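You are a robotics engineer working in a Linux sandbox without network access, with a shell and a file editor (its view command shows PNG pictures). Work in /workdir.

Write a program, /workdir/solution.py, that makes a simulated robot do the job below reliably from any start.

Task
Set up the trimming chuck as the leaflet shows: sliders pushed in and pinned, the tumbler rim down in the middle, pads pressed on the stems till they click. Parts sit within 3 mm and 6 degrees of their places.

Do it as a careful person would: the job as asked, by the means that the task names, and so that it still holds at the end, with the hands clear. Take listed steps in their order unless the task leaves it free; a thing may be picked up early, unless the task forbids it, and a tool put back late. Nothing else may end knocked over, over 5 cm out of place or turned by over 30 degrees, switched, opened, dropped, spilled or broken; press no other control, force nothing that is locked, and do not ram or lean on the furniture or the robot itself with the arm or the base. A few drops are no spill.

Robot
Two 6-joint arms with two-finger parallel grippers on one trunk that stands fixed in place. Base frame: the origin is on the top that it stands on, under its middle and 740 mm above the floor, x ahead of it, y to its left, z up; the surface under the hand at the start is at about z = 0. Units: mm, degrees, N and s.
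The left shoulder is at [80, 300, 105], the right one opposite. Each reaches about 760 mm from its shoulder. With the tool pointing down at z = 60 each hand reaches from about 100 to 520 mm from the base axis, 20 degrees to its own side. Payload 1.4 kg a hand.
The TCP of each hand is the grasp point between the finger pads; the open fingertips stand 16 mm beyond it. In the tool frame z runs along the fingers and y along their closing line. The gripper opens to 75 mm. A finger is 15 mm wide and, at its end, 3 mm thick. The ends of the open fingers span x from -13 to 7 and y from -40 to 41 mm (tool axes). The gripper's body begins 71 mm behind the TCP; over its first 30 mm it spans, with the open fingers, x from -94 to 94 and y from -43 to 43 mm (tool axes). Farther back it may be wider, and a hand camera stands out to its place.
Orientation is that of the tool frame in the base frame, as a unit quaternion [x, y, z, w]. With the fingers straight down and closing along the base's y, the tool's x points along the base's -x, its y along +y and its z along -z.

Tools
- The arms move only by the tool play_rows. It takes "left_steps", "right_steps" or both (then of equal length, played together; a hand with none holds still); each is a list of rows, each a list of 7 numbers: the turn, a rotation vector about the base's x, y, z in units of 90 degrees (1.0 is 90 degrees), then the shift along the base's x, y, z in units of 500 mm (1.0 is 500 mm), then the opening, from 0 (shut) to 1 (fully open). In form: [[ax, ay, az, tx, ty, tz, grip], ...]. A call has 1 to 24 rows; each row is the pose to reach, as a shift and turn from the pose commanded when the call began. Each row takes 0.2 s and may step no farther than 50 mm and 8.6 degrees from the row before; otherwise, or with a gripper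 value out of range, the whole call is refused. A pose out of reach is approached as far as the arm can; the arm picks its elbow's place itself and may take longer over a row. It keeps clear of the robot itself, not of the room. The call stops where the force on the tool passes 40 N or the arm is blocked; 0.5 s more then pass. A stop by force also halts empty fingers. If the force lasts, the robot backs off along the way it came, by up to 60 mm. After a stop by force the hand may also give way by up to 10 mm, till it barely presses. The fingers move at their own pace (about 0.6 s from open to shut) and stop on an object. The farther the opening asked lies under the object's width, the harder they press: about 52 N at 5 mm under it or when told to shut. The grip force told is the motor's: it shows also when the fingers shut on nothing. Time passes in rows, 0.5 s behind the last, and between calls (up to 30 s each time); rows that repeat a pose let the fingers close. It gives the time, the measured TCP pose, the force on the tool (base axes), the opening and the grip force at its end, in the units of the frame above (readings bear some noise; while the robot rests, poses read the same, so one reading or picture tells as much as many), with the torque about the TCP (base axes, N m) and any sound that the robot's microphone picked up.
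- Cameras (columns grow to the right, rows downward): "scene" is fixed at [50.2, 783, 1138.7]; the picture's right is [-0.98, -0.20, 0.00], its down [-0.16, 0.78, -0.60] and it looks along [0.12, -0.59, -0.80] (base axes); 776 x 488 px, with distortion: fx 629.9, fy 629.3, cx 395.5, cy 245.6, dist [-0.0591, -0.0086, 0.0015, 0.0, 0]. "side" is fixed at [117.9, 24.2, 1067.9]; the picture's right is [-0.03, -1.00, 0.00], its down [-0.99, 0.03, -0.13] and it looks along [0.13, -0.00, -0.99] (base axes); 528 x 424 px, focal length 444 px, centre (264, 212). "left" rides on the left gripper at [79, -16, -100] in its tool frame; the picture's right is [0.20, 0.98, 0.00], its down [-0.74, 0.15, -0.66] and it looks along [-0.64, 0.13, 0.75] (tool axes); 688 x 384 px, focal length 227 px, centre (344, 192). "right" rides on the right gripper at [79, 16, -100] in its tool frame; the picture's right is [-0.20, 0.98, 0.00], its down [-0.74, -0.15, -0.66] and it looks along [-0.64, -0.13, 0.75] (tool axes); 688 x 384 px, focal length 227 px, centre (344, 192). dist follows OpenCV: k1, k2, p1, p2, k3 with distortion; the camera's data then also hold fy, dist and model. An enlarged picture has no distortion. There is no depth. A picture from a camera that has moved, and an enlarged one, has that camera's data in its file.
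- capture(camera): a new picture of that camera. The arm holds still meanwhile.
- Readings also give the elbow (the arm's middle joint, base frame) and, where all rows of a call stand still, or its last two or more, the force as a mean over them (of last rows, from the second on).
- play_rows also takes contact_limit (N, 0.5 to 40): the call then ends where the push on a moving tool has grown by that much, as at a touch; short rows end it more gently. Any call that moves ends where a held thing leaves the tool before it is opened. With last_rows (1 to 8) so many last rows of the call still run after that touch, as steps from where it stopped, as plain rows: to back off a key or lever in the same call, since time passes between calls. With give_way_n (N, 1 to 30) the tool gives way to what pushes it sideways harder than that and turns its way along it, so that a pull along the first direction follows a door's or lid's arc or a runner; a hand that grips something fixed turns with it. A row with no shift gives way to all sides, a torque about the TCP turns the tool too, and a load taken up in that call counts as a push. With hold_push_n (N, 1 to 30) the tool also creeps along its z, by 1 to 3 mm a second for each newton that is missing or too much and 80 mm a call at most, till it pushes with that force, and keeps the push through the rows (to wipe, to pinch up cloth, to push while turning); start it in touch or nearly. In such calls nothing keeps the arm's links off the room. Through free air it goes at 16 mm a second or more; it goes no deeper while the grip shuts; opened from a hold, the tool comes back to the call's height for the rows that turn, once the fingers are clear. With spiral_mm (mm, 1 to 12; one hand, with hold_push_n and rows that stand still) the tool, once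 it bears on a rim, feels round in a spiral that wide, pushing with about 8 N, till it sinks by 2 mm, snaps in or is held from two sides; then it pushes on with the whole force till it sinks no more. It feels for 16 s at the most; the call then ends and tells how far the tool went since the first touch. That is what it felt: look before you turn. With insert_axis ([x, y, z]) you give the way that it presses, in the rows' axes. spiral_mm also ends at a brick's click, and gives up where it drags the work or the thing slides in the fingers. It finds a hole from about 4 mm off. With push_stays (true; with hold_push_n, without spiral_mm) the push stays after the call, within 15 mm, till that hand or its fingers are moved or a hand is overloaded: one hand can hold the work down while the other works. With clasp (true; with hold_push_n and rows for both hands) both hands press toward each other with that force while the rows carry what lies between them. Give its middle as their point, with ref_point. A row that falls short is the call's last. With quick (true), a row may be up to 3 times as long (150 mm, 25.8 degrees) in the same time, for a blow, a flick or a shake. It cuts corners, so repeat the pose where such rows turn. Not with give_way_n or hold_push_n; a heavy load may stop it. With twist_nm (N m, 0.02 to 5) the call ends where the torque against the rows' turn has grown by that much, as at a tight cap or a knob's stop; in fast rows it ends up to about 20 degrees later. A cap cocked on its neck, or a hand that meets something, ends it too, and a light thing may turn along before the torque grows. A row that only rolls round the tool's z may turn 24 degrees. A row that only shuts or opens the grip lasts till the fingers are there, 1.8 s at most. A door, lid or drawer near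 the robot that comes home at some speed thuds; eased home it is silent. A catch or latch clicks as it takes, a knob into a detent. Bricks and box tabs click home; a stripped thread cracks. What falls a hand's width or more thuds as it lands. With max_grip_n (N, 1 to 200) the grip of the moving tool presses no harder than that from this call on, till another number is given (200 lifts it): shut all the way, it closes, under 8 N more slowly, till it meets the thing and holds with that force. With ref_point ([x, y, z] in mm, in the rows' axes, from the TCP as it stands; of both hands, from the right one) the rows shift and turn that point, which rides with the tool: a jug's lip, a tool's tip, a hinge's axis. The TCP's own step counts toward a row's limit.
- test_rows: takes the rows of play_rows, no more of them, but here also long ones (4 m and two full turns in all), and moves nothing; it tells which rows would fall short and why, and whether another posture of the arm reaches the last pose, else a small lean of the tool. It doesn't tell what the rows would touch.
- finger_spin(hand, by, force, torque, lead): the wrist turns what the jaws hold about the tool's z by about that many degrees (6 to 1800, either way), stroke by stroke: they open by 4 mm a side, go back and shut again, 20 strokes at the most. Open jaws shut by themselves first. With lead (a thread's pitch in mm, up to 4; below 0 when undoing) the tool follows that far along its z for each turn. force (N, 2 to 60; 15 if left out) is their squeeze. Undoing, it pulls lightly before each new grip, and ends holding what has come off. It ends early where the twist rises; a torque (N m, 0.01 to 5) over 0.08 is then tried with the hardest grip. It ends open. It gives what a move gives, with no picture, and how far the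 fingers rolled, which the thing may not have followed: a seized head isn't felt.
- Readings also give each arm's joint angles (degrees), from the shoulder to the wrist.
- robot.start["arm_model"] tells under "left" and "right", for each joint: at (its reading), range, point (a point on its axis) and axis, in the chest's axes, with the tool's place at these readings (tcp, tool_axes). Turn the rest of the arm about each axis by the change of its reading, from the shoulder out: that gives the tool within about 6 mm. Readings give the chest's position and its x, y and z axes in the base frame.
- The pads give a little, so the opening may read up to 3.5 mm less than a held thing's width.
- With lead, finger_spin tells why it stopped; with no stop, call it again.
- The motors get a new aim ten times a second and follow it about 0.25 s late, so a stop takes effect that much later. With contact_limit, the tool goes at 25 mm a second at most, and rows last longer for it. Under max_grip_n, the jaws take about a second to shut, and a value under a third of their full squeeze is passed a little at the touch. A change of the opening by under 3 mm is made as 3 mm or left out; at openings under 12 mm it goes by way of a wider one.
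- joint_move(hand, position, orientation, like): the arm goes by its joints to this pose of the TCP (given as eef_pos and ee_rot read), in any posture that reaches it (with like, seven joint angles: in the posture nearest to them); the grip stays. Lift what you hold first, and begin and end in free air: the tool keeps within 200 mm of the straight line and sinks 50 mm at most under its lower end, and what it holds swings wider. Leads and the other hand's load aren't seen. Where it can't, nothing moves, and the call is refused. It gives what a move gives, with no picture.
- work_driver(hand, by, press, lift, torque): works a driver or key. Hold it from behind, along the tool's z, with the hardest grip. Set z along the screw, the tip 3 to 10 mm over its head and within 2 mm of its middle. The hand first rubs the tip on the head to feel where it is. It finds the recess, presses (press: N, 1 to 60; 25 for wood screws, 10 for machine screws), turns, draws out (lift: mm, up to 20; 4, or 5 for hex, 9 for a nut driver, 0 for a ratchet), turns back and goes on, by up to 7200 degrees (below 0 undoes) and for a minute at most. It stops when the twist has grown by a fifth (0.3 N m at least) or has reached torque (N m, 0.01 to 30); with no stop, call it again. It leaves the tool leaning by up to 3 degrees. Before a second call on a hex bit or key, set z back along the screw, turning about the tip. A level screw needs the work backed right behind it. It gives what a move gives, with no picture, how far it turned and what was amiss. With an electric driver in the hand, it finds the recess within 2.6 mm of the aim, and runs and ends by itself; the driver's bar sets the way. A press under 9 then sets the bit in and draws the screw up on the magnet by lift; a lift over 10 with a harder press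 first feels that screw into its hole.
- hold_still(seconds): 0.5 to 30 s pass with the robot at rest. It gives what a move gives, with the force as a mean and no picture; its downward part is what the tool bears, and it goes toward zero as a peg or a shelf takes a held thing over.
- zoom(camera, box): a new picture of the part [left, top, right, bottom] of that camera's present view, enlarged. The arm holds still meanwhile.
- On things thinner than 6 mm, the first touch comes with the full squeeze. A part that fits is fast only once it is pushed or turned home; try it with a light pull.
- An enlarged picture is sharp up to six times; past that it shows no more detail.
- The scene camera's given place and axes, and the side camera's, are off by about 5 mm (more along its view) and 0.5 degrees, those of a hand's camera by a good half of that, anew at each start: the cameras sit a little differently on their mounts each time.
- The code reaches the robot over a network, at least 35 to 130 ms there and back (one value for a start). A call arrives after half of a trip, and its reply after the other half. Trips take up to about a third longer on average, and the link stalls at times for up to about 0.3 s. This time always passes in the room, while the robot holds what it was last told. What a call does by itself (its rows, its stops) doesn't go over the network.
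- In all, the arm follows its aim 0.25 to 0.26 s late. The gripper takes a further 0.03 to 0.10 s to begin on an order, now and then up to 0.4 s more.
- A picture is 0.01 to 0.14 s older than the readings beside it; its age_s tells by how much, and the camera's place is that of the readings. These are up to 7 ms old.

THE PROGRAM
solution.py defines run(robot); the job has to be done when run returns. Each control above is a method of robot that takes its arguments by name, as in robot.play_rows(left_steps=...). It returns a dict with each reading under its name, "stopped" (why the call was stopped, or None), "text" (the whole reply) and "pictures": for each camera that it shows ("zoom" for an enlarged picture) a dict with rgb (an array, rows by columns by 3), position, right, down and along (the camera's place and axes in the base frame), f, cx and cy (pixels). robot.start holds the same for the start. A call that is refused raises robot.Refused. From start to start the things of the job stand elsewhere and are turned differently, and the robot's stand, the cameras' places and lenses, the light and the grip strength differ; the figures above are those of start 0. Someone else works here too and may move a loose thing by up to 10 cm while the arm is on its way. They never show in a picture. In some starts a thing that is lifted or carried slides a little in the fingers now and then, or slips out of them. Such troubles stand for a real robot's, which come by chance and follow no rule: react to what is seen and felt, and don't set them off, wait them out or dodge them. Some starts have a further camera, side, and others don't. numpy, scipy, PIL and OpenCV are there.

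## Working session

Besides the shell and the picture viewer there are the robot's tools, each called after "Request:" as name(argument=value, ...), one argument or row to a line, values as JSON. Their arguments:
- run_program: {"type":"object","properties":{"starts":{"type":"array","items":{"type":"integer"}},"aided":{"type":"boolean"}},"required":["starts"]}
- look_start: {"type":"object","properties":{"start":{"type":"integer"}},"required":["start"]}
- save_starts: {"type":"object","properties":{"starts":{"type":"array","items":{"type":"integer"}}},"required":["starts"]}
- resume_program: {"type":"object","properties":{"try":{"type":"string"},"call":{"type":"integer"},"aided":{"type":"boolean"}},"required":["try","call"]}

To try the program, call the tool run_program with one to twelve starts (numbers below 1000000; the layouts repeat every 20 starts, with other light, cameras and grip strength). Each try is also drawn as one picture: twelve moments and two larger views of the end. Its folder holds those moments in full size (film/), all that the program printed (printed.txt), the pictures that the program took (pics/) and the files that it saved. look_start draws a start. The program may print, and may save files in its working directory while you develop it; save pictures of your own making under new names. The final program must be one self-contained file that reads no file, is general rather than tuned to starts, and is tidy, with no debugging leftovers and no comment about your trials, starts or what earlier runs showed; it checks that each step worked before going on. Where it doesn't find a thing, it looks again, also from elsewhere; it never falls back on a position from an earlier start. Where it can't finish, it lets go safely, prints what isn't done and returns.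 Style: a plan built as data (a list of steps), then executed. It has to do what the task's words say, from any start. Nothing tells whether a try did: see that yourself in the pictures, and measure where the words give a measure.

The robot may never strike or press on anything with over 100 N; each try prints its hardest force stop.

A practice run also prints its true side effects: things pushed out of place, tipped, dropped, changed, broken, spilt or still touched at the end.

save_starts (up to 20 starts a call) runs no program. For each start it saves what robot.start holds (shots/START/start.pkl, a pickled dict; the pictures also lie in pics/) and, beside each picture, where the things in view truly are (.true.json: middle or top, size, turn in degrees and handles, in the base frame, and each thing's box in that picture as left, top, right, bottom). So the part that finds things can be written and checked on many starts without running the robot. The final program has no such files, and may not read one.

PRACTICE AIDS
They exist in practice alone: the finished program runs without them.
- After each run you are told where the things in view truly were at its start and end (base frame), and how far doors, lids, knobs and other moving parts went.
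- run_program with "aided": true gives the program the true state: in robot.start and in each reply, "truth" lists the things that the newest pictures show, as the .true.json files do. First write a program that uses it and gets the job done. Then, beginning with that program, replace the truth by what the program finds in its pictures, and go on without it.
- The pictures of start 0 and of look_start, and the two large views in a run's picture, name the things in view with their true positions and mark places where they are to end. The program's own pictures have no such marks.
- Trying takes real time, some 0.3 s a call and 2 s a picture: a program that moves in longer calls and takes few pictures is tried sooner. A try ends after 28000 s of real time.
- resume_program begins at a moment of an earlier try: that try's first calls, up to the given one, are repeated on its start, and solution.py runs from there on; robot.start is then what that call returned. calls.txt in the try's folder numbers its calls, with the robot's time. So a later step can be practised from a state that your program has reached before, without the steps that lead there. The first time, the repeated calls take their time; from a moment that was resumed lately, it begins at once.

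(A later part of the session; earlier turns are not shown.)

```bash
cd /workdir && sed -n 640,1100p solution.py
```

```text
def leanings(*tilts, spins=(0,)):
    """Rotations that tip a part by each tilt towards all sides."""
    return [about(Z, side) @ about(Y, tilt) @ about(Z, spin - side) for tilt in tilts for spin in spins
            for side in (range(0, 360, 15 if tilt > 60 else 45) if tilt % 180 else (0,))]


class Hold:
    """One way to take a part: the tool's pose in the part's frame, the width there, and how unwelcome it is.

    In an askew hold the part may turn as the fingers close, so it serves only to put the part down elsewhere."""

    def __init__(self, tool, width, cost, askew=False):
        self.tool, self.width, self.cost, self.askew = tool, width, cost, askew


def holds_at(point, width, spins=(0,), cost=0.0):
    """Holds that pinch a part at a point, leaning by all angles about the closing line, deep or at the fingertips.

    A part so thin that the fingers would meet the ground may be taken by their very ends."""
    contacts = [((-1, 0, 7.5), 0), ((1, 0, 11.5), 1.5)] + [((3, 0, 13.3), 4)] * (width < 20) + [((4, 0, 14.3), 5)] * (width < 15)
    return [Hold(hand_pose(point, spin, lean) @ pose(None, -np.array(contact)), width, cost + extra + (lean / 30) ** 2)
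            for spin in spins for lean in (*range(-170, 181, 10), -135, -55, -45, 45, 55, 135)
            for contact, extra in contacts]


def askew_holds(point, width):
    """Holds that pinch a square post over its corners."""
    return [Hold(hand_pose(point, spin, lean) @ pose(None, (-1, 0, -9.5)), width, 4 + (lean / 30) ** 2, askew=True)
            for spin in range(0, 360, 30) if spin % 90 for lean in range(-40, 41, 10)]


def holds_by_faces(point, width):
    """Holds that pinch a round part along its axis."""
    return [Hold(pose(about(X, side), point) @ pose(TOOL_DOWN, (-1, 0, 4)), width, 3.0) for side in (90, -90)]


class Kind:
    """What all parts of one sort share.

    tint: how surely a pixel has their colour, from the logarithms of red over green and green over blue.
    rests: the ways in which they may lie.  seats: their places in the chuck.  racked: their places in a rack.
    On the way to a seat they come down from rise, are guided over the last depth, and then slide inward.
    pushes: the forces to try till they are home.  taper: how much wider than at a hold the fingers may find them."""

    def __init__(self, name, shape, weight, tint, rests, holds, seats, rise, depth, pushes,
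                 slide=0.0, clicks=False, painted=None, racked=(), round=True, squeeze=200, taper=0.0):
        self.name, self.shape, self.weight, self.taper = name, shape, weight, taper
        self.tint, self.rests, self.seats = tint, rests, seats
        self.rise, self.depth, self.slide, self.pushes, self.clicks = rise, depth, slide, pushes, clicks
        self.painted, self.racked, self.round, self.squeeze = painted or shape, racked, round, squeeze
        self.holes = [(at, RACK_DEPTH) for at in racked] + [(at, depth) for at in seats if racked]
        self.spins = np.array([pose(about(Z, spin)) for spin in (YAWS if round else (0,))])
        self.skin = np.vstack([skin(block.corners[::1 if len(block.corners) < 20 else 2], 5) for block in shape.blocks])
        self.holds = [hold for hold in holds
                      if shape.gap(carry(hold.tool, np.vstack(on_both_fingers(FINGER_SKIN, hold.width)))).min() > -2.5]

    def way_out(self, seat):
        """The shift that frees a part from a seat."""
        return self.slide * self.seats[seat][:3, 0] if self.slide else self.depth * Z


def in_channels(radius, z):
    return [channel @ pose(None, (radius, 0, z)) for channel in CHANNELS]


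STEM_HOLE, PIN_HOLE, SLIDER_HOME, RACK_DEPTH = -18.0, 15.0, 59.0, 14.0
PIN_HEAD = [(9, 15), (9, 31), (7, 33)]
STEM_SHANK, STEM_TIP = [(5, 0), (6, 1), (6, 48)], [(4, 48), (4, 59), (3, 60)]
PAD_PROFILE = [(14.85, 0), (16.85, 2), (16.85, 18), (14.85, 20)]
YAWS = range(0, 360, 15)

SLIDER = Kind("slider", slider_shape(), weight=0.4, round=False,
              tint=lambda u, v: -0.4 - u - v,
              rests=leanings(0, 22, spins=YAWS) + [about(Z, yaw) @ about(axis, tilt) for yaw in YAWS for axis, tilt in
                                                   ((X, 99), (X, -99), (Y, -90), (Y, 146))],
              holds=holds_at((-15, 0, 22.5), 22, (0, 180)) + holds_at((-15.1, 0, 22), 23.8, (90, 270), 0.7)
              + askew_holds((-15, 0, 21), 32),
              seats=in_channels(SLIDER_HOME, CHANNEL_FLOOR), rise=20, depth=4.6, slide=33, pushes=(8, 8, 10, 12))
PIN = Kind("pin", turned_shape([[(2, 0), (3, 1), (3, 15)], PIN_HEAD], [(3, 1)] + PIN_HEAD),
           weight=0.3, painted=turned_shape([PIN_HEAD], []),
           tint=lambda u, v: np.minimum(u - 0.33, (0.55 * u - v) * 1.5),
           rests=leanings(0, 25, 70, 90, 120, 180),
           holds=holds_at((0, 0, 28.5), 18) + [hold for hold in holds_at((0, 0, 22), 18) if hold.tool[2, 2] > 0.5],
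           racked=[pose(None, (x, 265, 12.8)) for x in (90, 35, -20)],
           seats=in_channels(SLIDER_HOME + PIN_HOLE, 28.8), rise=30, depth=15, pushes=(8, 13, 18))
STEM = Kind("stem", turned_shape([STEM_SHANK, STEM_TIP], STEM_SHANK[1:] + STEM_TIP),
            weight=0.6, tint=None, rests=leanings(0, 90), holds=holds_at((0, 0, 39), 12),
            racked=[pose(None, (x, -175, 11.9)) for x in (90, 40, -10)],
            seats=in_channels(SLIDER_HOME + STEM_HOLE, 43.7), rise=36, depth=20, pushes=(8, 13, 18))
TUMBLER = Kind("tumbler", turned_shape([[(28, 0), (21.2, 83), (19.3, 85)]], [(28, 0), (21.2, 83), (19.3, 85)], 1.5),
               tint=lambda u, v: np.minimum(np.minimum(u - 0.34, v - 0.6 * u), 0.8 - v),
               weight=1.3, squeeze=18, taper=3.0, rests=leanings(0, 16, 95, 180),
               holds=holds_at((0, 0, 68), 45.5) + holds_at((0, 0, 54), 47.5, cost=0.5),
               seats=[pose(None, (0, 0, PLATE_TOP))], rise=86, depth=36, pushes=(3, 5))
PAD = Kind("pad", turned_shape([PAD_PROFILE], [(4.5, 0)] + PAD_PROFILE),
           weight=0.3, tint=lambda u, v: (v - 1.2 * u - 0.45) / 2,
           rests=leanings(0, 20, 40, 90, 140, 180), holds=holds_at((0, 0, 12.5), 33) + holds_by_faces((0, 0, 10), 20),
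           seats=in_channels(SLIDER_HOME + STEM_HOLE, 91.7), rise=30, depth=12, pushes=(14, 20, 26, 32), clicks=True)
KINDS = [SLIDER, PIN, STEM, TUMBLER, PAD]


class Part:
    """One part: where it lies and the views that tell so, or which arm holds it and how."""

    def __init__(self, kind, at, merit, views):
        self.kind, self.at, self.merit, self.views = kind, at, merit, views
        self.holder, self.in_hand, self.width, self.askew = None, None, None, False
        self.seat, self.clicked, self.slipped, self.facing = None, False, False, 0.0

    def place(self):
        return self.holder.tool() @ self.in_hand if self.holder else self.at

    def middle(self):
        return carry(self.place(), self.kind.shape.middle)

    def corners(self):
        return carry(self.place(), self.kind.shape.corners)

    def doubt(self):
        return 0.0 if self.seat is not None else 1.5 if self.merit > 0.72 else 5.0

    def middle_in_hand(self):
        return carry(self.in_hand, self.kind.shape.middle)

    def skin_in_hand(self):
        return carry(self.in_hand, self.kind.skin)


# ---------------------------------------------------------------- arm calibration

def camera_mount(side):
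    s = 1 if side == "left" else -1
    axes = np.array([[0.2029 * s, 0.9792, 0], [-0.7384, 0.153 * s, -0.6568], [-0.6431, 0.1332 * s, 0.7541]]).T
    u, _, vt = np.linalg.svd(axes)
    return pose(u @ vt, [78.6, -16.2 * s, -99.8])


def gravity_levers(q):
    """How hard the hand's weight bears on each joint, as a share of the most it can."""
    upper, fore, hand = np.cumsum(q[..., 1:4], -1).T
    wrist = -150 * np.sin(hand)
    elbow = wrist + FOREARM[0] * np.cos(fore) + FOREARM[2] * np.sin(fore)
    levers = np.zeros_like(q)
    levers[..., 1:4] = np.array([(elbow + UPPER_ARM * np.sin(upper)) / 400, elbow / 300, wrist / 120]).T
    return levers


class Calibration:
    """Where an arm truly is in the fixture's frame at given joint readings, learnt from its camera's views.

    Unknowns: the six joints' offsets and sags, the tilt and shift of the arm's foot."""

    SPREAD = np.r_[np.radians([4] + [2.5] * 5), np.radians([0.6] * 6), np.radians([0.15, 0.15, 0.01]), 25, 25, 2]
    SCATTER = np.r_[np.radians([0.15] * 3), [0.5] * 3]

    def __init__(self, side):
        self.side = side
        self.mount = camera_mount(side)
        self.restart(np.eye(4))

    def restart(self, base):
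        self.first_base = self.base = base
        self.x = np.zeros(len(self.SPREAD))
        self.covariance = np.diag(self.SPREAD ** 2)
        self.sightings = []

    def foot(self):
        return carry(self.base, ARM_FOOT[self.side])

    def links(self, q):
        bent = q + self.x[:6]
        points, axes, tool = links(self.side, bent + self.x[6:12] * gravity_levers(bent))
        return carry(self.base, points), axes @ self.base[:3, :3].T, self.base @ tool

    def joints(self, tool):
        """The readings at which the tool truly has this pose."""
        q = joints_for(self.side, inverse(self.base) @ tool)
        return q - self.x[:6] - self.x[6:12] * gravity_levers(q)

    def camera(self, q):
        """The camera's pose, and how each unknown turns and shifts it."""
        points, axes, tool = self.links(q)
        camera = tool @ self.mount
        joint = np.r_[axes.T, np.cross(axes, camera[:3, 3] - points).T]
        foot = np.eye(6)
        foot[3:, :3] = np.cross(np.eye(3), camera[:3, 3] - points[0]).T
        return camera, np.c_[joint, joint * gravity_levers(q), foot]

    def doubt(self, q):
        terms = self.camera(q)[1]
        return terms @ self.covariance @ terms.T + np.diag(self.SCATTER ** 2)

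    def learn(self, q, camera, information):
        scatter = np.linalg.inv(information + 1e-6 * np.eye(6)) + np.diag(self.SCATTER ** 2)
        self.sightings = [s for s in self.sightings if abs(s[0] - q).max() > 0.05][-59:]
        self.sightings.append((q, camera, np.linalg.inv(scatter)))
        for _ in range(3 if len(self.sightings) < 6 else 1):
            self.solve()

    def solve(self):
        information = np.diag(self.SPREAD ** -2.0)
        pull = -information @ self.x
        for q, camera, weight in self.sightings:
            guess, terms = self.camera(q)
            miss = np.r_[turn_vector(camera @ inverse(guess)), camera[:3, 3] - guess[:3, 3]]
            if len(self.sightings) > 5:
                weight = weight / (1 + miss @ weight @ miss / 30)
            information += terms.T @ weight @ terms
            pull += terms.T @ weight @ miss
        self.covariance = np.linalg.inv(information)
        self.x = self.x + self.covariance @ pull
        self.base = moved(self.first_base, self.x[12:], carry(self.first_base, ARM_FOOT[self.side]))


# ---------------------------------------------------------------- finding the fixture, the leaflet, the fingers

def find_fixture(view):
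    """Fits the fixture in a view whose camera is known only roughly, in the robot's frame."""
    poses = flat_poses(np.arange(180, 520, 12), np.arange(-280, 281, 12), np.arange(-60, 60, 12))
    match = functools.partial(shade_match, view, PLATE_SHADES)
    at = poses[match(poses).argmax()]
    at = climb(match, at, at[:3, 3], (3, 3, 5), (8, 8, 12))
    fits = [fit_edges(FIXTURE, at @ channel, [view], belief(3, 8), [8, 6, 4, 3, 2]) for channel in CHANNELS]
    return max(fits, key=lambda fit: fit.count * fit.support)


def find_leaflet(views):
    def match(poses):
        return sum(shade_match(view, LEAFLET_SHADES, poses) for view in views)

    poses = flat_poses(np.arange(145, 290, 8), np.arange(-240, 241, 12), np.arange(-24, 25, 4))
    at = climb(match, poses[match(poses).argmax()], 200 * X, (0.01, 0.01, 3), (6, 8, 0.01))
    return fit_edges(LEAFLET, at, views, belief((0.05, 0.05, 2), (5, 5, 0.1)), [6, 4, 3, 2])


def find_fingers(views):
    """Fits the open fingers in views whose cameras stand where they are meant to, in the tool frame."""
    camera = views[0].camera
    across = np.arange(-10, 10.1, 0.7)
    poses = [pose(None, camera[:3, :3] @ shift) for shift in itertools.product(across, across, np.arange(-12, 13, 3))]
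    at = poses[sum(edge_match(view, OPEN_FINGERS, poses) for view in views).argmax()]
    return fit_edges(OPEN_FINGERS, at, views, belief(0.3, 4), [7, 5, 3, 2], pivot=camera[:3, 3])


# ---------------------------------------------------------------- finding parts

GROUND = Shape([block.corners for block in TABLE.blocks + FIXTURE.blocks + RING.blocks])
BOARD, PLATE, RACKS, LANES = (Shape([block.corners for block in FIXTURE.blocks[some]]) for some in np.s_[:1, 1:2, 2:4, 4:])
WORK_AREA = np.array([[-300, -470], [230, 440]])
WOBBLES = np.array([pose(turn(np.radians([x, y, 0]))) @ pose(None, -sunk * Z) for sunk in (7, 4, 10)
                    for x, y in itertools.product(sorted(range(-12, 13, 2), key=abs), repeat=2)])


def colour_ratios(rgb):
    light = np.log(rgb + 4)
    return light[..., :2] - light[..., 1:]


def plate_colour(views):
    """The colour cast of a camera, from the grey plate."""
    points = PLATE_SHADES[0][PLATE_SHADES[1] == 1]
    seen = [sample(view.smooth(), view.project(points))[view.shows(points)] for view in views]
    return np.median(colour_ratios(np.vstack(seen)), 0)


def steel(view):
    """For each pixel, up to 1 where it stands out as bare steel does: darker than the plate, else lighter and bluer."""
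    def disc(mm):
        return cv2.getStructuringElement(cv2.MORPH_ELLIPSE, (2 * round(mm * view.f / 200) + 1,) * 2)

    def local_mean(image):
        return cv2.blur(cv2.blur(image.astype(np.float32), disc(25).shape), disc(25).shape)

    board, plate, racks, lanes = (view.silhouette(shape, HERE) > 0 for shape in (BOARD, PLATE, RACKS, LANES))
    free = np.all([view.silhouette(shape, at) == 0 for shape, at, _ in [(RING, HERE, 0), *view.screens]], 0) & view.valid
    on_board, on_plate = (~lanes & (ground_under(view.at_height(view.pixels(), z)) == z) for z in (BOARD_TOP, PLATE_TOP))
    light, signal = np.log(view.smooth() + 10), np.zeros(free.shape)
    for ground in (~board & ~plate & ~lanes, on_board & ~plate & ~racks, racks & ~plate, on_plate, lanes):
        bare = cv2.erode((ground & free).astype(np.uint8), disc(1.8)) > 0
        if bare.any():
            change = light - np.median(light[bare], 0)
            for _ in range(2):
                weight = np.dstack([bare / (1 + (change ** 2).sum(2) / 0.05) ** 2] * 3)
                change = light - local_mean(light * weight) / (local_mean(weight) + 1e-6)
            lighter, bluer = change[bare].mean(1), change[bare] @ (-1, 0, 1)
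            signal[bare] = (-lighter if ground is on_plate else lighter / 3 if ground is lanes
                            else np.maximum(lighter, 0) / 2 + np.maximum(bluer, 0) * 1.5)
    return cv2.morphologyEx(np.clip((signal - 0.18) / 0.08, -1, 1).astype(np.float32), cv2.MORPH_CLOSE, disc(2.5))


def paint(kind, view):
    """For each pixel, from -1 where it hasn't a kind's colour to 1 where it has."""
    if kind.tint is None:
        return steel(view)
    if kind.name not in view.layers:
        u, v = np.moveaxis(colour_ratios(view.smooth()) - view.cast, -1, 0)
        view.layers[kind.name] = np.clip(kind.tint(u, v) / 0.04, -1, 1) * (view.smooth().max(2) > 22)
    return view.layers[kind.name].astype(np.float32)


def open_pixels(view, distance):
    """Pixels where nothing known stands in front of something this far from the camera."""
    points = view.camera[:3, 3] + distance * view.rays(view.pixels()).reshape(-1, 3)
    return cv2.erode(view.shows(points, -1).reshape(view.height, view.width).astype(np.uint8), np.ones((3, 3)))


def colour_agreement(kind, at, view):
    """The share of a part's picture that has its colour, less the share of a band round it; and how much is in view."""
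    small = view.around(carry(at, kind.painted.middle), kind.painted.radius * 1.5, 64)
    free = open_pixels(small, distance_to(view, carry(at, kind.painted.middle)) - kind.painted.radius / 2) * small.valid
    whole = small.silhouette(kind.painted, at)
    others = [small.silhouette(shape, place) for shape, place, _ in view.screens if shape is kind.shape]
    inside, band = whole * free, (cv2.dilate(whole, np.ones((7, 7))) - whole) * free * (1 - np.max(others + [0 * whole], 0))
    colour = (paint(kind, small) + 1) / 2
    return ((colour * inside).sum() / (inside.sum() + 1) - (colour * band).sum() / (band.sum() + 20),
            inside.sum() / (whole.sum() + 1))


def height_over_ground(kind, at):
    return GROUND.gap(carry(at, kind.skin)).min()


def is_upright(at):
    return at[2, 2] > 0.9995


def distance_to(view, point):
    return np.linalg.norm(point - view.camera[:3, 3])


def refit(kind, at, views, prior=None, mm=3.0, pivot=None, expected=None):
    """Fits a part that lies within some mm of a guess. Without a prior, one that stands upright stays so, at its height."""
    if prior is None:
        prior = belief((0.2, 0.2, 8), (3, 3, 0.7)) if is_upright(at) else belief(8, 3)
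    middle, radius = carry(at, kind.shape.middle), kind.shape.radius + 12
    views = [view.behind(*view.screens, (FIXTURE, HERE, -1.0)) for view in views]
    scales = [view.f / distance_to(view, middle) for view in views]
    coarse = [view.around(middle, radius, int(4 * radius)) if scale > 2.5 else view for view, scale in zip(views, scales)]
    expected = at if expected is None else expected
    fit = fit_edges(kind.shape, at, coarse, prior, [max(3, mm * min(max(scales), 2)), 3, 2], pivot, expected)
    if max(scales) > 2.5:
        fit = fit_edges(kind.shape, fit.at, views, prior, [max(scales) * 0.7 + 2, 4, 3], pivot, expected)
    return fit


def in_hole(kind, at):
    """Whether a part stands in a hole, or is stuck aslant in the mouth of one."""
    mouths = (carry(inverse(at), hole[:3, 3] + depth * Z) for hole, depth in kind.holes)
    return (any(not differ(kind, at, hole, 4, 8) for hole, _ in kind.holes)
            or 0.7 < at[2, 2] < 0.99 and any(math.hypot(x, y) < 3 and 0 < z < 14 for x, y, z in mouths))


def merit(kind, fit, views):
    """How well some views bear out a fitted part: near 1 for a true one."""
    socketed = seat_entered(kind, fit.at) is not None or in_hole(kind, fit.at)
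    afloat = 0 if socketed else max(0, abs(height_over_ground(kind, fit.at)) - 2) / 15
    if socketed and kind.tint is None:
        return fit.support * min(1, fit.count / 40)
    agreements, shares = np.array([colour_agreement(kind, fit.at, view) for view in views]).T
    agreement = agreements @ shares / (shares.sum() + 1e-3)
    if kind.tint is None:
        agreement = 0.35 + 0.6 * agreement
    return (fit.support + agreement) / 2 * min(1, 0.4 + shares.max()) - afloat - 0.04 * (not is_upright(fit.at))


def hole_side(at, view):
    """How surely an enlarged view shows that a pad's hole is in its foot (up to 1), or in its top (down to -1)."""
    sight = unit(view.camera[:3, 3] - carry(at, PAD.shape.middle)) @ at[:3, 2]
    rings = carry(at, [circle(radius, 20 * (sight > 0)) for radius in (3.2, 7, 10.8)])
    seen = view.shows(rings.reshape(-1, 3)).reshape(3, -1).all(0)
    if not seen.any() or view.f < 2 * distance_to(view, at[:3, 3]):
        return 0.0
    shades = np.log(sample(view.smooth(), view.project(rings[:, seen])).sum(-1) + 12)
    at_rim, on_face = abs(np.diff(shades, axis=0)).mean(1)
    holed = np.clip((at_rim - on_face - 0.09) / 0.06, -1, 1)
    return -np.sign(sight) * holed * seen.mean() * np.clip((abs(sight) - 0.15) / 0.25, 0, 1)


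def guesses_for(kind, view, pixel, tries):
    """Some poses that a part seen at a pixel may have: loose, in its places, or stuck aslant in a hole's mouth."""
    guesses = (guesses_by_colour if kind.tint else guesses_by_outline)(kind, view, pixel, tries)
    for hole, depth in kind.holes:
        if covers(kind, hole, view, pixel):
            mouth = hole[:3, 3] + depth * Z
            groups = [pose(rest, mouth) @ WOBBLES for rest in leanings(15, 30)]
            guesses += best_outlines(kind, view.behind().around(mouth + 20 * Z, 45, 270), groups)[:2]
    return guesses


def best_outlines(kind, view, groups):
    """Out of each group of like poses, the one that has a part's outline best on the picture's edges; the best first."""
    scores = [edge_match(view, kind.shape, poses) for poses in groups]
    return [groups[k][scores[k].argmax()] for k in np.argsort([-score.max() for score in scores])]


def guesses_by_colour(kind, view, pixel, tries):
    """Some poses, all different, in which a part would cover a patch of its colour."""
    middle = kind.painted.middle
    rough = view.at_height(pixel, BOARD_TOP + middle[2])
    small = view.around(rough, kind.painted.radius * 2.4, 84)
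    signal = paint(kind, small) * open_pixels(small, distance_to(view, rough) - kind.painted.radius) * small.valid
    floors = [0.0, BOARD_TOP] + [PLATE_TOP, CHANNEL_FLOOR] * bool(np.hypot(rough[0], rough[1]) < 150)
    guesses = []
    for rest, floor in itertools.product(kind.rests, floors):
        height = floor - ((kind.shape.corners - middle) @ rest[2]).min()
        at = pose(rest, small.at_height(np.array([small.cx, small.cy]), height) - rest @ middle)
        stamp = small.silhouette(kind.painted, at)[18:-18, 18:-18].astype(np.float32)
        _, score, _, corner = cv2.minMaxLoc(cv2.matchTemplate(signal, stamp, cv2.TM_CCORR))
        place = small.at_height(np.array([small.cx, small.cy]) + corner - 18, height)
        guesses.append((score, pose(rest, place - rest @ middle)))
    guesses = [at for _, at in sorted(guesses, key=lambda guess: -guess[0])]
    guesses = [at for at in guesses[:40 * tries] if abs(height_over_ground(kind, at)) < (3 if is_upright(at) else 6)]
    chosen = [at for at in (*kind.racked, *kind.seats) if covers(kind, at, view, pixel)]
    chosen += [at for at in guesses if is_upright(at)][:1]
    for at in guesses:
        if len(chosen) <= tries and all(differ(kind, at, other, 5, 25) for other in chosen):
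            chosen.append(at)
    return chosen


def guesses_by_outline(kind, view, pixel, tries):
    """Some poses, all different, in which a rod near a pixel would have its outline on the picture's edges."""
    middle = view.at_height(pixel, 28)
    places = np.array([shifted(at, middle) for at in flat_poses(*[np.arange(-30, 31, 1.5)] * 2, [0])])
    places[:, 2, 3] = np.interp(ground_under(places[:, :3, 3]), (0, BOARD_TOP, PLATE_TOP), (6, BOARD_TOP + 6, PLATE_TOP + 11))
    groups = [places @ pose(about(Z, yaw) @ about(Y, 90)) @ pose(None, -kind.shape.middle) for yaw in range(0, 360, 5)]
    chosen = [at for at in (*kind.racked, *kind.seats) if covers(kind, at, view, pixel)]
    for at in best_outlines(kind, view.behind().around(middle, 68, 408), groups):
        if len(chosen) <= tries and all(differ(kind, at, other, 6, 12) for other in chosen):
            chosen.append(at)
    return chosen


def levelled(kind, at):
    """The same pose; a round part that lies is turned about its axis till its y, along which the fingers close, is level."""
    if not kind.round or at[2, 2] > 0.9:
        return at
    return pose(about(Z, math.degrees(math.atan2(at[1, 2], at[0, 2]))) @ about(Y, angle(at[:3, 2], Z)), at[:3, 3])


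def best_fit(kind, guesses, views):
    """The pose, fitted from one of the guesses, that the views bear out best, and its merit."""
    fits = [refit(kind, at, views) for at in guesses]
    return max([(levelled(kind, fit.at), merit(kind, fit, views)) for fit in fits] + [(HERE, -1)], key=lambda found: found[1])


def offset(kind, a, b):
    """How far two poses of a part lie apart (mm, degrees); a round part's turn about its axis doesn't count."""
    distance = np.linalg.norm(carry(a, kind.shape.middle) - carry(b, kind.shape.middle))
    return distance, angle(a[:3, 2], b[:3, 2]) if kind.round else apart(a, b)[1]


def differ(kind, a, b, mm, degrees):
    distance, turned = offset(kind, a, b)
    return distance > mm or turned > degrees


def seat_entered(kind, at):
    """The seat that a part is in, wholly or in part, or None."""
    for seat, home in enumerate(kind.seats):
        way = kind.way_out(seat)
```

```bash
cd /workdir && sed -n 1100,1520p solution.py
```

```text
        way = kind.way_out(seat)
        share = np.clip((at - home)[:3, 3] @ way / (way @ way), 0, 0.8)
        if not differ(kind, at, shifted(home, share * way), 3, 8):
            return seat
    return None


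def covers(kind, at, view, pixel):
    """Whether a pixel lies on or next to a part."""
    sight = carry(at, kind.painted.middle) - view.camera[:3, 3]
    return np.linalg.norm(np.cross(sight, unit(view.rays(pixel)))) < kind.painted.radius + 4


def patches(kind, view):
    """The middles of patches of a kind's colour that nothing known explains and that may be such a part."""
    coloured = (paint(kind, view) > 0).astype(np.uint8)
    for shape, at, _ in view.screens:
        if shape is kind.shape or shape.radius > 100:
            coloured &= 1 - cv2.dilate(view.silhouette(shape, at), np.ones((5, 5)))
    _, _, stats, middles = cv2.connectedComponentsWithStats(cv2.morphologyEx(coloured, cv2.MORPH_OPEN, np.ones((3, 3))))
    found = []
    for k in np.argsort(-stats[1:, 4]) + 1:
        place = view.at_height(middles[k], BOARD_TOP + kind.painted.middle[2])
        depth = carry(inverse(view.camera), place)[2]
        size = stats[k, 4] / (view.f * kind.painted.radius / depth) ** 2
        within = (place[:2] > WORK_AREA[0]).all() and (place[:2] < WORK_AREA[1]).all()
        if within and (0.35 < size < 12 if kind.tint else 0.12 < size < 3) and np.linalg.norm(place - view.camera[:3, 3]) < 400:
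            found.append(middles[k])
    return found


# ---------------------------------------------------------------- moving an arm

PARKED = {"left": np.radians([30, -22, 20, -24, 0, 0]), "right": np.radians([-30, -22, 20, -24, 0, 0])}
OUT_OF_REACH = "out of reach"


class Setback(Exception):
    """A move that didn't go as meant; the step that made it may be tried again."""


class Impasse(Setback):
    """A setback that a new try is unlikely to get past."""


def joint_friction(q):
    """How far each joint usually trails its command while it turns."""
    return np.radians([0.3, 0.05, 0.1, 0.45, 0.42, 0.42] + [0, 0.8, 0.6, 0.3, 0, 0] * abs(gravity_levers(q)))


class Arm:
    """One arm: q is what its joints read, meant is where they should be, and aim is their command.

    The joints are soft and stick, so each is commanded past its goal by what it is known to trail."""

    STIFFNESS = np.array([80, 80, 80, 10, 10, 10.0])
    ROCKING = 1.4 * np.array([1, 1, -1, 1, -1, -1])

    def __init__(self, robot, side):
        self.robot, self.side = robot, side
        self.calibration = Calibration(side)
        self.trim = HERE
        self.cast = np.zeros(2)
        self.grip = FULL_OPENING
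        self.load = None
        self.mishaps, self.caution = [], 0.0
        self.sag, self.sense = np.zeros(6), np.zeros(6)
        self.read(robot.start)
        self.aim = self.meant = self.q

    def read(self, reply):
        told = pose(Rotation.from_quat(reply[self.side + "_ee_rot"]).as_matrix(), reply[self.side + "_eef_pos"])
        q = joints_for(self.side, told)
        self.q = q if np.isfinite(q).all() else self.q
        self.opening = reply[self.side + "_opening"]
        if self.load:
            self.load.clicked |= any(sound in str(reply.get("heard")) for sound in ("click", "snap"))
            self.load.slipped |= "left the tool" in str(reply.get("stopped"))
        self.reply = reply

    def tool(self, q=None):
        return self.trim @ self.calibration.links(self.q if q is None else q)[2]

    def camera(self):
        return self.tool() @ self.calibration.mount

    def width(self):
        """The true gap between the fingers."""
        return self.load.width if self.load and not self.load.askew else self.opening

    def still_holds(self):
        return not self.load.slipped and self.opening > self.load.width / 2

    def is_parked(self):
        return abs(self.q - PARKED[self.side]).max() < 0.1

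    def joints(self, tool, margin=1.5):
        """The readings for a tool pose, or None where the arm can't take it."""
        q = self.calibration.joints(inverse(self.trim) @ tool)
        return q if slack(self.side, q) > margin else None

    def line(self, goal, step, whole=True):
        """Readings along a straight move of the tool: the whole of it, or as much as the arm reaches."""
        start = self.tool(self.meant)
        distance, degrees = apart(start, goal)
        count = int(max(distance / step, degrees / 4)) + 1
        path = (self.joints(between(start, goal, (k + 1) / count), 0) for k in range(count))
        path = list(itertools.takewhile(lambda q: q is not None, path))
        if whole and len(path) < count:
            raise Setback(f"the {self.side} arm can't reach")
        return path

    def rebase(self, rise=0.0):
        """Commands the arm to where it stands, so that its command is known again."""
        aim = self.q - np.radians([0, rise, 0, 0, 0, 0])
        told = tool_at(self.side, aim)
        try:
            self.read(self.robot.joint_move(hand=self.side, position=told[:3, 3].tolist(),
                                            orientation=Rotation.from_matrix(told[:3, :3]).as_quat().tolist()))
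        except self.robot.Refused:
            print(f"The {self.side} arm goes on from its last command.")
        self.aim = self.meant = aim

    def rows_between(self, start, end):
        for count in itertools.count(int(abs(end - start).max() / 0.12) + 1):
            rows = np.linspace(start, end, count + 1)
            tools = [tool_at(self.side, row) for row in rows]
            if (np.array([apart(a, b) for a, b in zip(tools, tools[1:])]) < (40, 7)).all():
                return list(rows[1:])

    def send(self, rows, options):
        """Plays some rows of joint angles; gives why they were cut short, or None."""
        start = tool_at(self.side, self.aim)
        steps = [[*turn_vector(p @ inverse(start)) / (math.pi / 2), *(p[:3, 3] - start[:3, 3]) / 500,
                  self.grip / FULL_OPENING] for p in (tool_at(self.side, row) for row in rows)]
        self.read(self.robot.play_rows(**{self.side + "_steps": np.array(steps).tolist()}, **options))
        self.aim = rows[-1]
        self.caution += 4 * ("would meet" in self.reply["text"])
        return self.reply["stopped"] or (OUT_OF_REACH if OUT_OF_REACH in self.reply["text"] else None)

    def play(self, aims, may_fall_short=False, **options):
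        """Commands the joints through these angles. Where they prove out of reach, it goes back the way it came."""
        rows = [self.aim]
        for aim in np.clip(np.reshape(aims, (-1, 6)), *JOINT_RANGE[self.side].T):
            rows += self.rows_between(rows[-1], aim)
        for first in range(1, len(rows), 24):
            reason = self.send(rows[first:first + 24], options)
            if reason:
                self.rebase()
                if may_fall_short and ("blocked" in reason or reason == OUT_OF_REACH):
                    return
                if reason == OUT_OF_REACH:
                    self.mishaps.append(self.tool(rows[-1]))
                    reached = abs(rows[:first + 24] - self.q).sum(1).argmin()
                    self.play(rows[max(reached - 1, 0)::-1], True)
                    self.meant = self.aim
                raise Setback(f"the {self.side} arm was stopped: {reason}")

    def follow(self, path, rest=1, lead=0.0):
        """Moves along joint angles, and waits some rows at their end."""
        aims = []
        for q in path:
            moving = abs(q - self.meant) > math.radians(0.08)
            self.sense = np.where(moving, np.sign(q - self.meant), self.sense)
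            self.meant = np.where(moving, q, self.meant)
            aims.append(q + self.sag + self.lead_for_load(q) + joint_friction(q) * self.sense + lead)
        self.play(aims + aims[-1:] * rest)

    def glide(self, goal, step=10, rest=1):
        self.follow(self.line(goal, step), rest)

    def back_off(self, shift, step=7, rest=1):
        self.follow(self.line(shifted(self.tool(), shift), step, whole=False), rest)

    def approach(self, goal, point, trust):
        """Comes down on a goal with a slight turn about a point, and gives by how much it misses that point.

        All joints slide all the way, so they always end on the same side of their play and friction.
        The miss is made up for from now on, by the share that trust gives."""
        end = self.line(goal, math.inf)[-1]
        axes = self.calibration.links(end)[1]
        twists = [np.radians([pitch, 1.2, roll]) @ axes[3:] for pitch in (0, 1.2, -1.2) for roll in (1.2, -1.2)]
        starts = [q for q in (self.joints(moved(goal, np.r_[twist, 8 * Z], point), 0) for twist in twists) if q is not None]
        start = max(starts, key=lambda q: min(0.016, *abs(end - q) * [1.8, 1, 1, 1, 1, 1]), default=end)
        self.follow([start, start, *np.linspace(start, end, 8)[1:]])
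        self.sag = self.sag + trust * np.clip(end - self.q, -0.012, 0.012)
        return carry(self.tool() @ inverse(goal), point) - point

    def settle(self, goal, point, tolerance):
        """Comes down on a goal again and again till a point that rides with the tool is near enough."""
        for attempt in range(5):
            miss = self.approach(goal, point, 0.45 if attempt < 2 else 0.3)
            if math.hypot(miss[0], miss[1]) < tolerance * (1 + attempt / 5) and abs(miss[2]) < tolerance + 1.5:
                return
        if np.linalg.norm(miss) > 4.5:
            raise Setback(f"the {self.side} arm doesn't get where it should")

    def lead_for(self, force, point, q):
        """How far to command each joint past q so that the tool pushes with a force at a point in its own frame."""
        points, axes, tool = self.calibration.links(q)
        return np.cross(axes, carry(tool, point) - points) @ force / 1000 / self.STIFFNESS

    def lead_for_load(self, q):
        return self.lead_for(self.load.kind.weight * Z, self.load.middle_in_hand(), q) if self.load else 0.0

    def short_of(self, goal, along):
        return (goal[:3, 3] - self.tool()[:3, 3]) @ unit(along)

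    def press(self, goal, point, push, bearing=0.0):
        """Pushes at a point in the tool frame with a force, rocking a little, and keeps to the force's line through a goal."""
        self.meant = self.line(shifted(goal, -self.short_of(goal, push) * unit(push)), math.inf)[-1]
        self.sense = np.zeros(6)
        steady = self.meant + self.sag + self.lead_for_load(self.q) + self.lead_for(push + bearing, point, self.q)
        rise = np.linspace(self.aim, steady, int(abs(steady - self.aim).max() / 0.02) + 2)[1:]
        self.play([*rise, *(steady + sign * self.ROCKING * joint_friction(self.q) for sign in (1, -1, 1, -1, 0.5, 0))], True)
        return self.short_of(goal, push)

    def relax(self):
        """Takes the push off the tool where it stands."""
        self.meant, self.sense = self.q, np.zeros(6)
        self.play(list(np.linspace(self.aim, self.q, int(abs(self.aim - self.q).max() / 0.03) + 2)[1:]))

    def set_grip(self, opening, **options):
        self.grip = float(np.clip(opening, 0, FULL_OPENING))
        self.play([self.aim] * 3, **options)


# ---------------------------------------------------------------- keeping clear

def body_rods(side):
    """The robot's pole, feet and other arm as rods, each with the distance that its controls keep a hand away."""
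    rods = [((3, 0, 0), (3, 0, 60), 48), ((-9, 0, 110), (-120, 0, 500), 26), ((-50, 0, 280), (-120, 0, 500), 50)]
    for name, foot in ARM_FOOT.items():
        shoulder, elbow, knuckle = links(name, PARKED[name])[0][1:4]
        rods += [(foot * [1, 1, 0], foot, 53), (foot - (0, 72, 110), foot - (0, -72, 110), 67)]
        rods += [(shoulder, elbow, 70), (elbow, knuckle, 85)] * (name != side)
    return rods


BODY_RODS = {side: body_rods(side) for side in ARM_FOOT}
FINGER_BALLS = np.array([(-6, 13, 13, 3), (1, 4, -18, 17), (-42, 6, -47, 25)])
PALM_BALLS = np.array([(-65, 24, -63, 39), (-15, 29, -57, 35), (-44, 0, -130, 31), (80, 8, -111, 14), (-38, 0, -166, 31)])


def body_room(side, q, opening):
    """How much nearer to the robot itself its controls let an arm at these readings come."""
    (_, shoulder, elbow, knuckle, *_), _, tool = links(side, q)
    balls = np.vstack([FINGER_BALLS + [0, opening / 2, 0, 0], PALM_BALLS])
    balls = np.vstack([balls, balls * [1, -1, 1, 1]])
    starts, ends, radii = map(np.array, zip((shoulder, elbow, 51), *BODY_RODS[side]))
    spans, offsets = ends - starts, np.vstack([carry(tool, balls[:, :3]), knuckle, (elbow + knuckle) / 2])[:, None] - starts
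    along = np.clip((offsets * spans).sum(2) / (spans ** 2).sum(1), 0, 1)
    return (np.linalg.norm(offsets - along[..., None] * spans, axis=2) - radii - np.r_[balls[:, 3], 58, 25][:, None]).min()


class Obstacles:
    """Placed shapes that an arm has to keep clear of."""

    def __init__(self, placed):
        self.planes, middles, halves = [], [], []
        for shape, at, grown in placed:
            for block in shape.blocks:
                normals = block.planes[:, :3] @ at[:3, :3].T
                self.planes.append((normals, block.planes[:, 3] - normals @ at[:3, 3] - grown))
                corners = carry(at, block.corners)
                middles.append((corners.max(0) + corners.min(0)) / 2)
                halves.append((corners.max(0) - corners.min(0)) / 2 + grown)
        self.middles, self.halves = np.array(middles), np.array(halves)

    def room(self, points, needs, enough=12.0):
        """The least room that any point has beyond what it needs, counted up to enough."""
        reach = needs.max() + enough
        low, high = points.min(0), points.max(0)
        near = (abs(self.middles - (low + high) / 2) < self.halves + (high - low) / 2 + reach).all(1)
        for k in np.flatnonzero(near):
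            normals, offsets = self.planes[k]
            gaps = np.maximum((abs(points - self.middles[k]) - self.halves[k]).max(1), -50) - needs
            close = gaps < enough
            if close.any():
                enough = min(enough, np.maximum((points[close] @ normals.T + offsets).max(1) - needs[close], gaps[close]).min())
        return enough

    def hand_room(self, arm, q, opening, load=None, enough=12.0):
        """The room round an arm at these readings, and round what it carries (points in the tool frame)."""
        (_, _, elbow, knuckle, wrist, _), axes, tool = arm.calibration.links(q)
        points, needs = hand_skin(arm.side, round(opening))
        points = carry(tool, points)
        for group in (points[:, 2] < 60, points[:, 2] >= 60):
            if group.any():
                enough = self.room(points[group], needs[group], enough)
        if carry(inverse(arm.calibration.base), tool[:3, 3])[0] < 320:
            enough = min(enough, body_room(arm.side, q, opening) - arm.caution)
        limbs = np.vstack([np.linspace(elbow, knuckle, 7), wrist, wrist + 45 * axes[4]])
        enough = self.room(limbs, np.full(len(limbs), 48.0), enough)
        if load is not None:
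            enough = self.room(carry(tool, load), np.ones(len(load)), enough)
        return enough


LIFTS = np.radians([(0, *lift, 0, 0) for lift in ((-7, 0, 3), (-14, 0, 6), (0, -12, 8), (-18, 12, 4), (-24, 0, 8),
                                                  (0, -25, 16), (-30, 18, 4), (-38, 8, 8))])
DODGES = np.random.default_rng(0).normal((0, -0.1, -0.25, 0, 0, 0), (0.15, 0.25, 0.25, 0.3, 0.3, 0.4), (200, 6))
SWEEP = np.array([450, 450, 350, 250, 200, 130])


def route(arm, goal, obstacles, overhead):
    """Joint angles that lead an arm, with what it holds, to the goal through free air; None where none are found.

    It rises, crosses and comes down. A long crossing clears the overhead obstacles as well if it can.
    Where no plain lift serves, it tries ways out in all directions."""
    opening, load = max(arm.grip, arm.width()), arm.load and arm.load.skin_in_hand()
    low, high = (JOINT_RANGE[arm.side] + [0.05, -0.05]).T
    low[1] = math.radians(-45)
    start, end = tuple(arm.q), tuple(goal)
    tight = {q: min(obstacles.hand_room(arm, np.array(q), opening, load) - 1, 10) for q in (start, end)}

    @functools.lru_cache(None)
    def clear(first, last, things):
        a, b = np.array(first), np.array(last)
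        count = int(abs(b - a) @ SWEEP / 18) + 1
        coarse_first = sorted(range(1, count + 1), key=lambda k: -(k & -k))
        return all(things.hand_room(arm, a + k / count * (b - a), opening, load)
                   >= min(10, tight.get(first, 10) + k, tight.get(last, 10) + count - k) for k in coarse_first)

    def ways_out(q, lifts):
        vias = [tuple(np.clip(q + lift, low, high)) for lift in lifts] + [(q[0], *PARKED[arm.side][1:])]
        return [q] + [via for via in vias if clear(q, via, obstacles)][:25]

    far = apart(arm.tool(), arm.tool(goal))[0] > 90
    for lifts, crossing in [(LIFTS, overhead)] * bool(far) + [(LIFTS, obstacles), (DODGES, obstacles)]:
        ups, downs = ways_out(start, lifts), ways_out(end, lifts)
        for i, k in sorted(itertools.product(range(len(ups)), range(len(downs))), key=lambda pair: max(pair) + sum(pair)):
            if clear(ups[i], downs[k], crossing):
                return [np.array(q) for q in [ups[i]] * bool(i) + [downs[k]] * bool(k)] + [goal]
    return None


# ---------------------------------------------------------------- the robot at its table

UNSEEN = Shape([box((-300, 170), (-480, 480), (0, 98))])
SEARCH_GRID = np.array(list(itertools.product(np.arange(-275, 180, 35.0), np.arange(-455, 440, 35.0), (24,))))
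FIRST_VIEWS = [(320, 90, 45), (300, 200, 30), (270, 40, 55), (350, 150, 60), (230, 150, 30), (300, 0, 70)]


class Cell:
    """The arms, and what is known of the things on the table."""

    def __init__(self, robot):
        self.robot = robot
        self.arms = [Arm(robot, "left"), Arm(robot, "right")]
        self.parts = [Part(STEM, at, 0.5, []) for at in STEM.racked]
        self.leaflet = pose(None, (145, 0, 0))
        self.unseen, self.last_loss = SEARCH_GRID, None
        self.wary, self.strays = True, 0
        self.pressed = set()

    def of_kind(self, kind):
        return [part for part in self.parts if part.kind is kind]

    def loose(self, kind):
        return [part for part in self.of_kind(kind) if part.seat is None and not part.holder]

    def seated(self, kind, seat):
        return next((part for part in self.of_kind(kind) if part.seat == seat), None)

    def obstacles(self, *without, blanket=False):
        feet = [arm.calibration.foot() * [1, 1, 0] for arm in self.arms if arm.calibration.sightings]
        placed = [(TABLE, HERE, 0), (FIXTURE, HERE, 0), (RING, HERE, 0), (LEAFLET, self.leaflet, 4)]
        base = next(arm.calibration.base for arm in self.arms if arm.calibration.sightings)
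        placed += [(ARM_BASE, pose(base[:3, :3], foot), 0) for foot in feet]
        placed.append((CAMERA_POLE, pose(base[:3, :3], np.mean(feet, 0) - 60 * base[:3, 0]) if len(feet) == 2 else base, 0))
        placed += [(part.kind.shape, part.at, part.doubt()) for part in self.parts if not part.holder and part not in without]
        return Obstacles(placed + [(UNSEEN, HERE, 0)] * (self.wary or blanket))

    def travel(self, arm, goal, rest=1):
        """Takes an arm through free air to these readings; the other arm makes way first."""
        for other in self.arms:
            if other is not arm:
                self.park(other)
        self.swing(arm, goal, rest)

    def park(self, arm):
        if not arm.is_parked():
            self.swing(arm, PARKED[arm.side], 0)

    def swing(self, arm, goal, rest):
        path = route(arm, goal, self.obstacles(), self.obstacles(blanket=True))
        if path is None:
            arm.mishaps.append(arm.tool(goal))
            raise Setback(f"no free way for the {arm.side} arm")
        arm.trim, arm.sag = HERE, np.zeros(6)
        arm.follow(path, rest)

    def screened(self, view, *without):
        """A view that knows what may stand in front of these parts."""
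        parts = [(part.kind.shape, part.place(), 0.3) for part in self.parts if part not in without]
        return view.behind(view.hand, (LEAFLET, self.leaflet, 0), *parts)

    def placed(self, view, arm):
        view.camera, view.cast = arm.camera(), arm.cast
        view.hand = (hand_shape(round(arm.width())), arm.tool(), 1.0)
        return self.screened(view)

    def picture(self, arm, box=None):
        if box is None:
            return self.placed(View(self.robot.capture(camera=arm.side)["pictures"][arm.side]), arm)
        return self.placed(View(self.robot.zoom(camera=arm.side, box=box)["pictures"]["zoom"]), arm)

    def close_up(self, arm, wide, points):
        """An enlarged picture of the part of a wide one that holds these points."""
        pixels = wide.project(points)
        size = np.array([wide.width, wide.height])
        half = size * np.clip((np.ptp(pixels, axis=0) / size).max() * 0.6, 1 / 12, 0.5)
        middle = np.clip((pixels.min(0) + pixels.max(0)) / 2, half, size - half)
        return self.picture(arm, np.r_[middle - half, middle + half].round().astype(int).tolist())

    def look(self, arm, closely=None):
        """A wide picture, and an enlarged one of some points if asked; the fixture in them tells where the hand is."""
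        views = [self.picture(arm)]
        if closely is not None:
            views.append(self.close_up(arm, views[0], closely))
```

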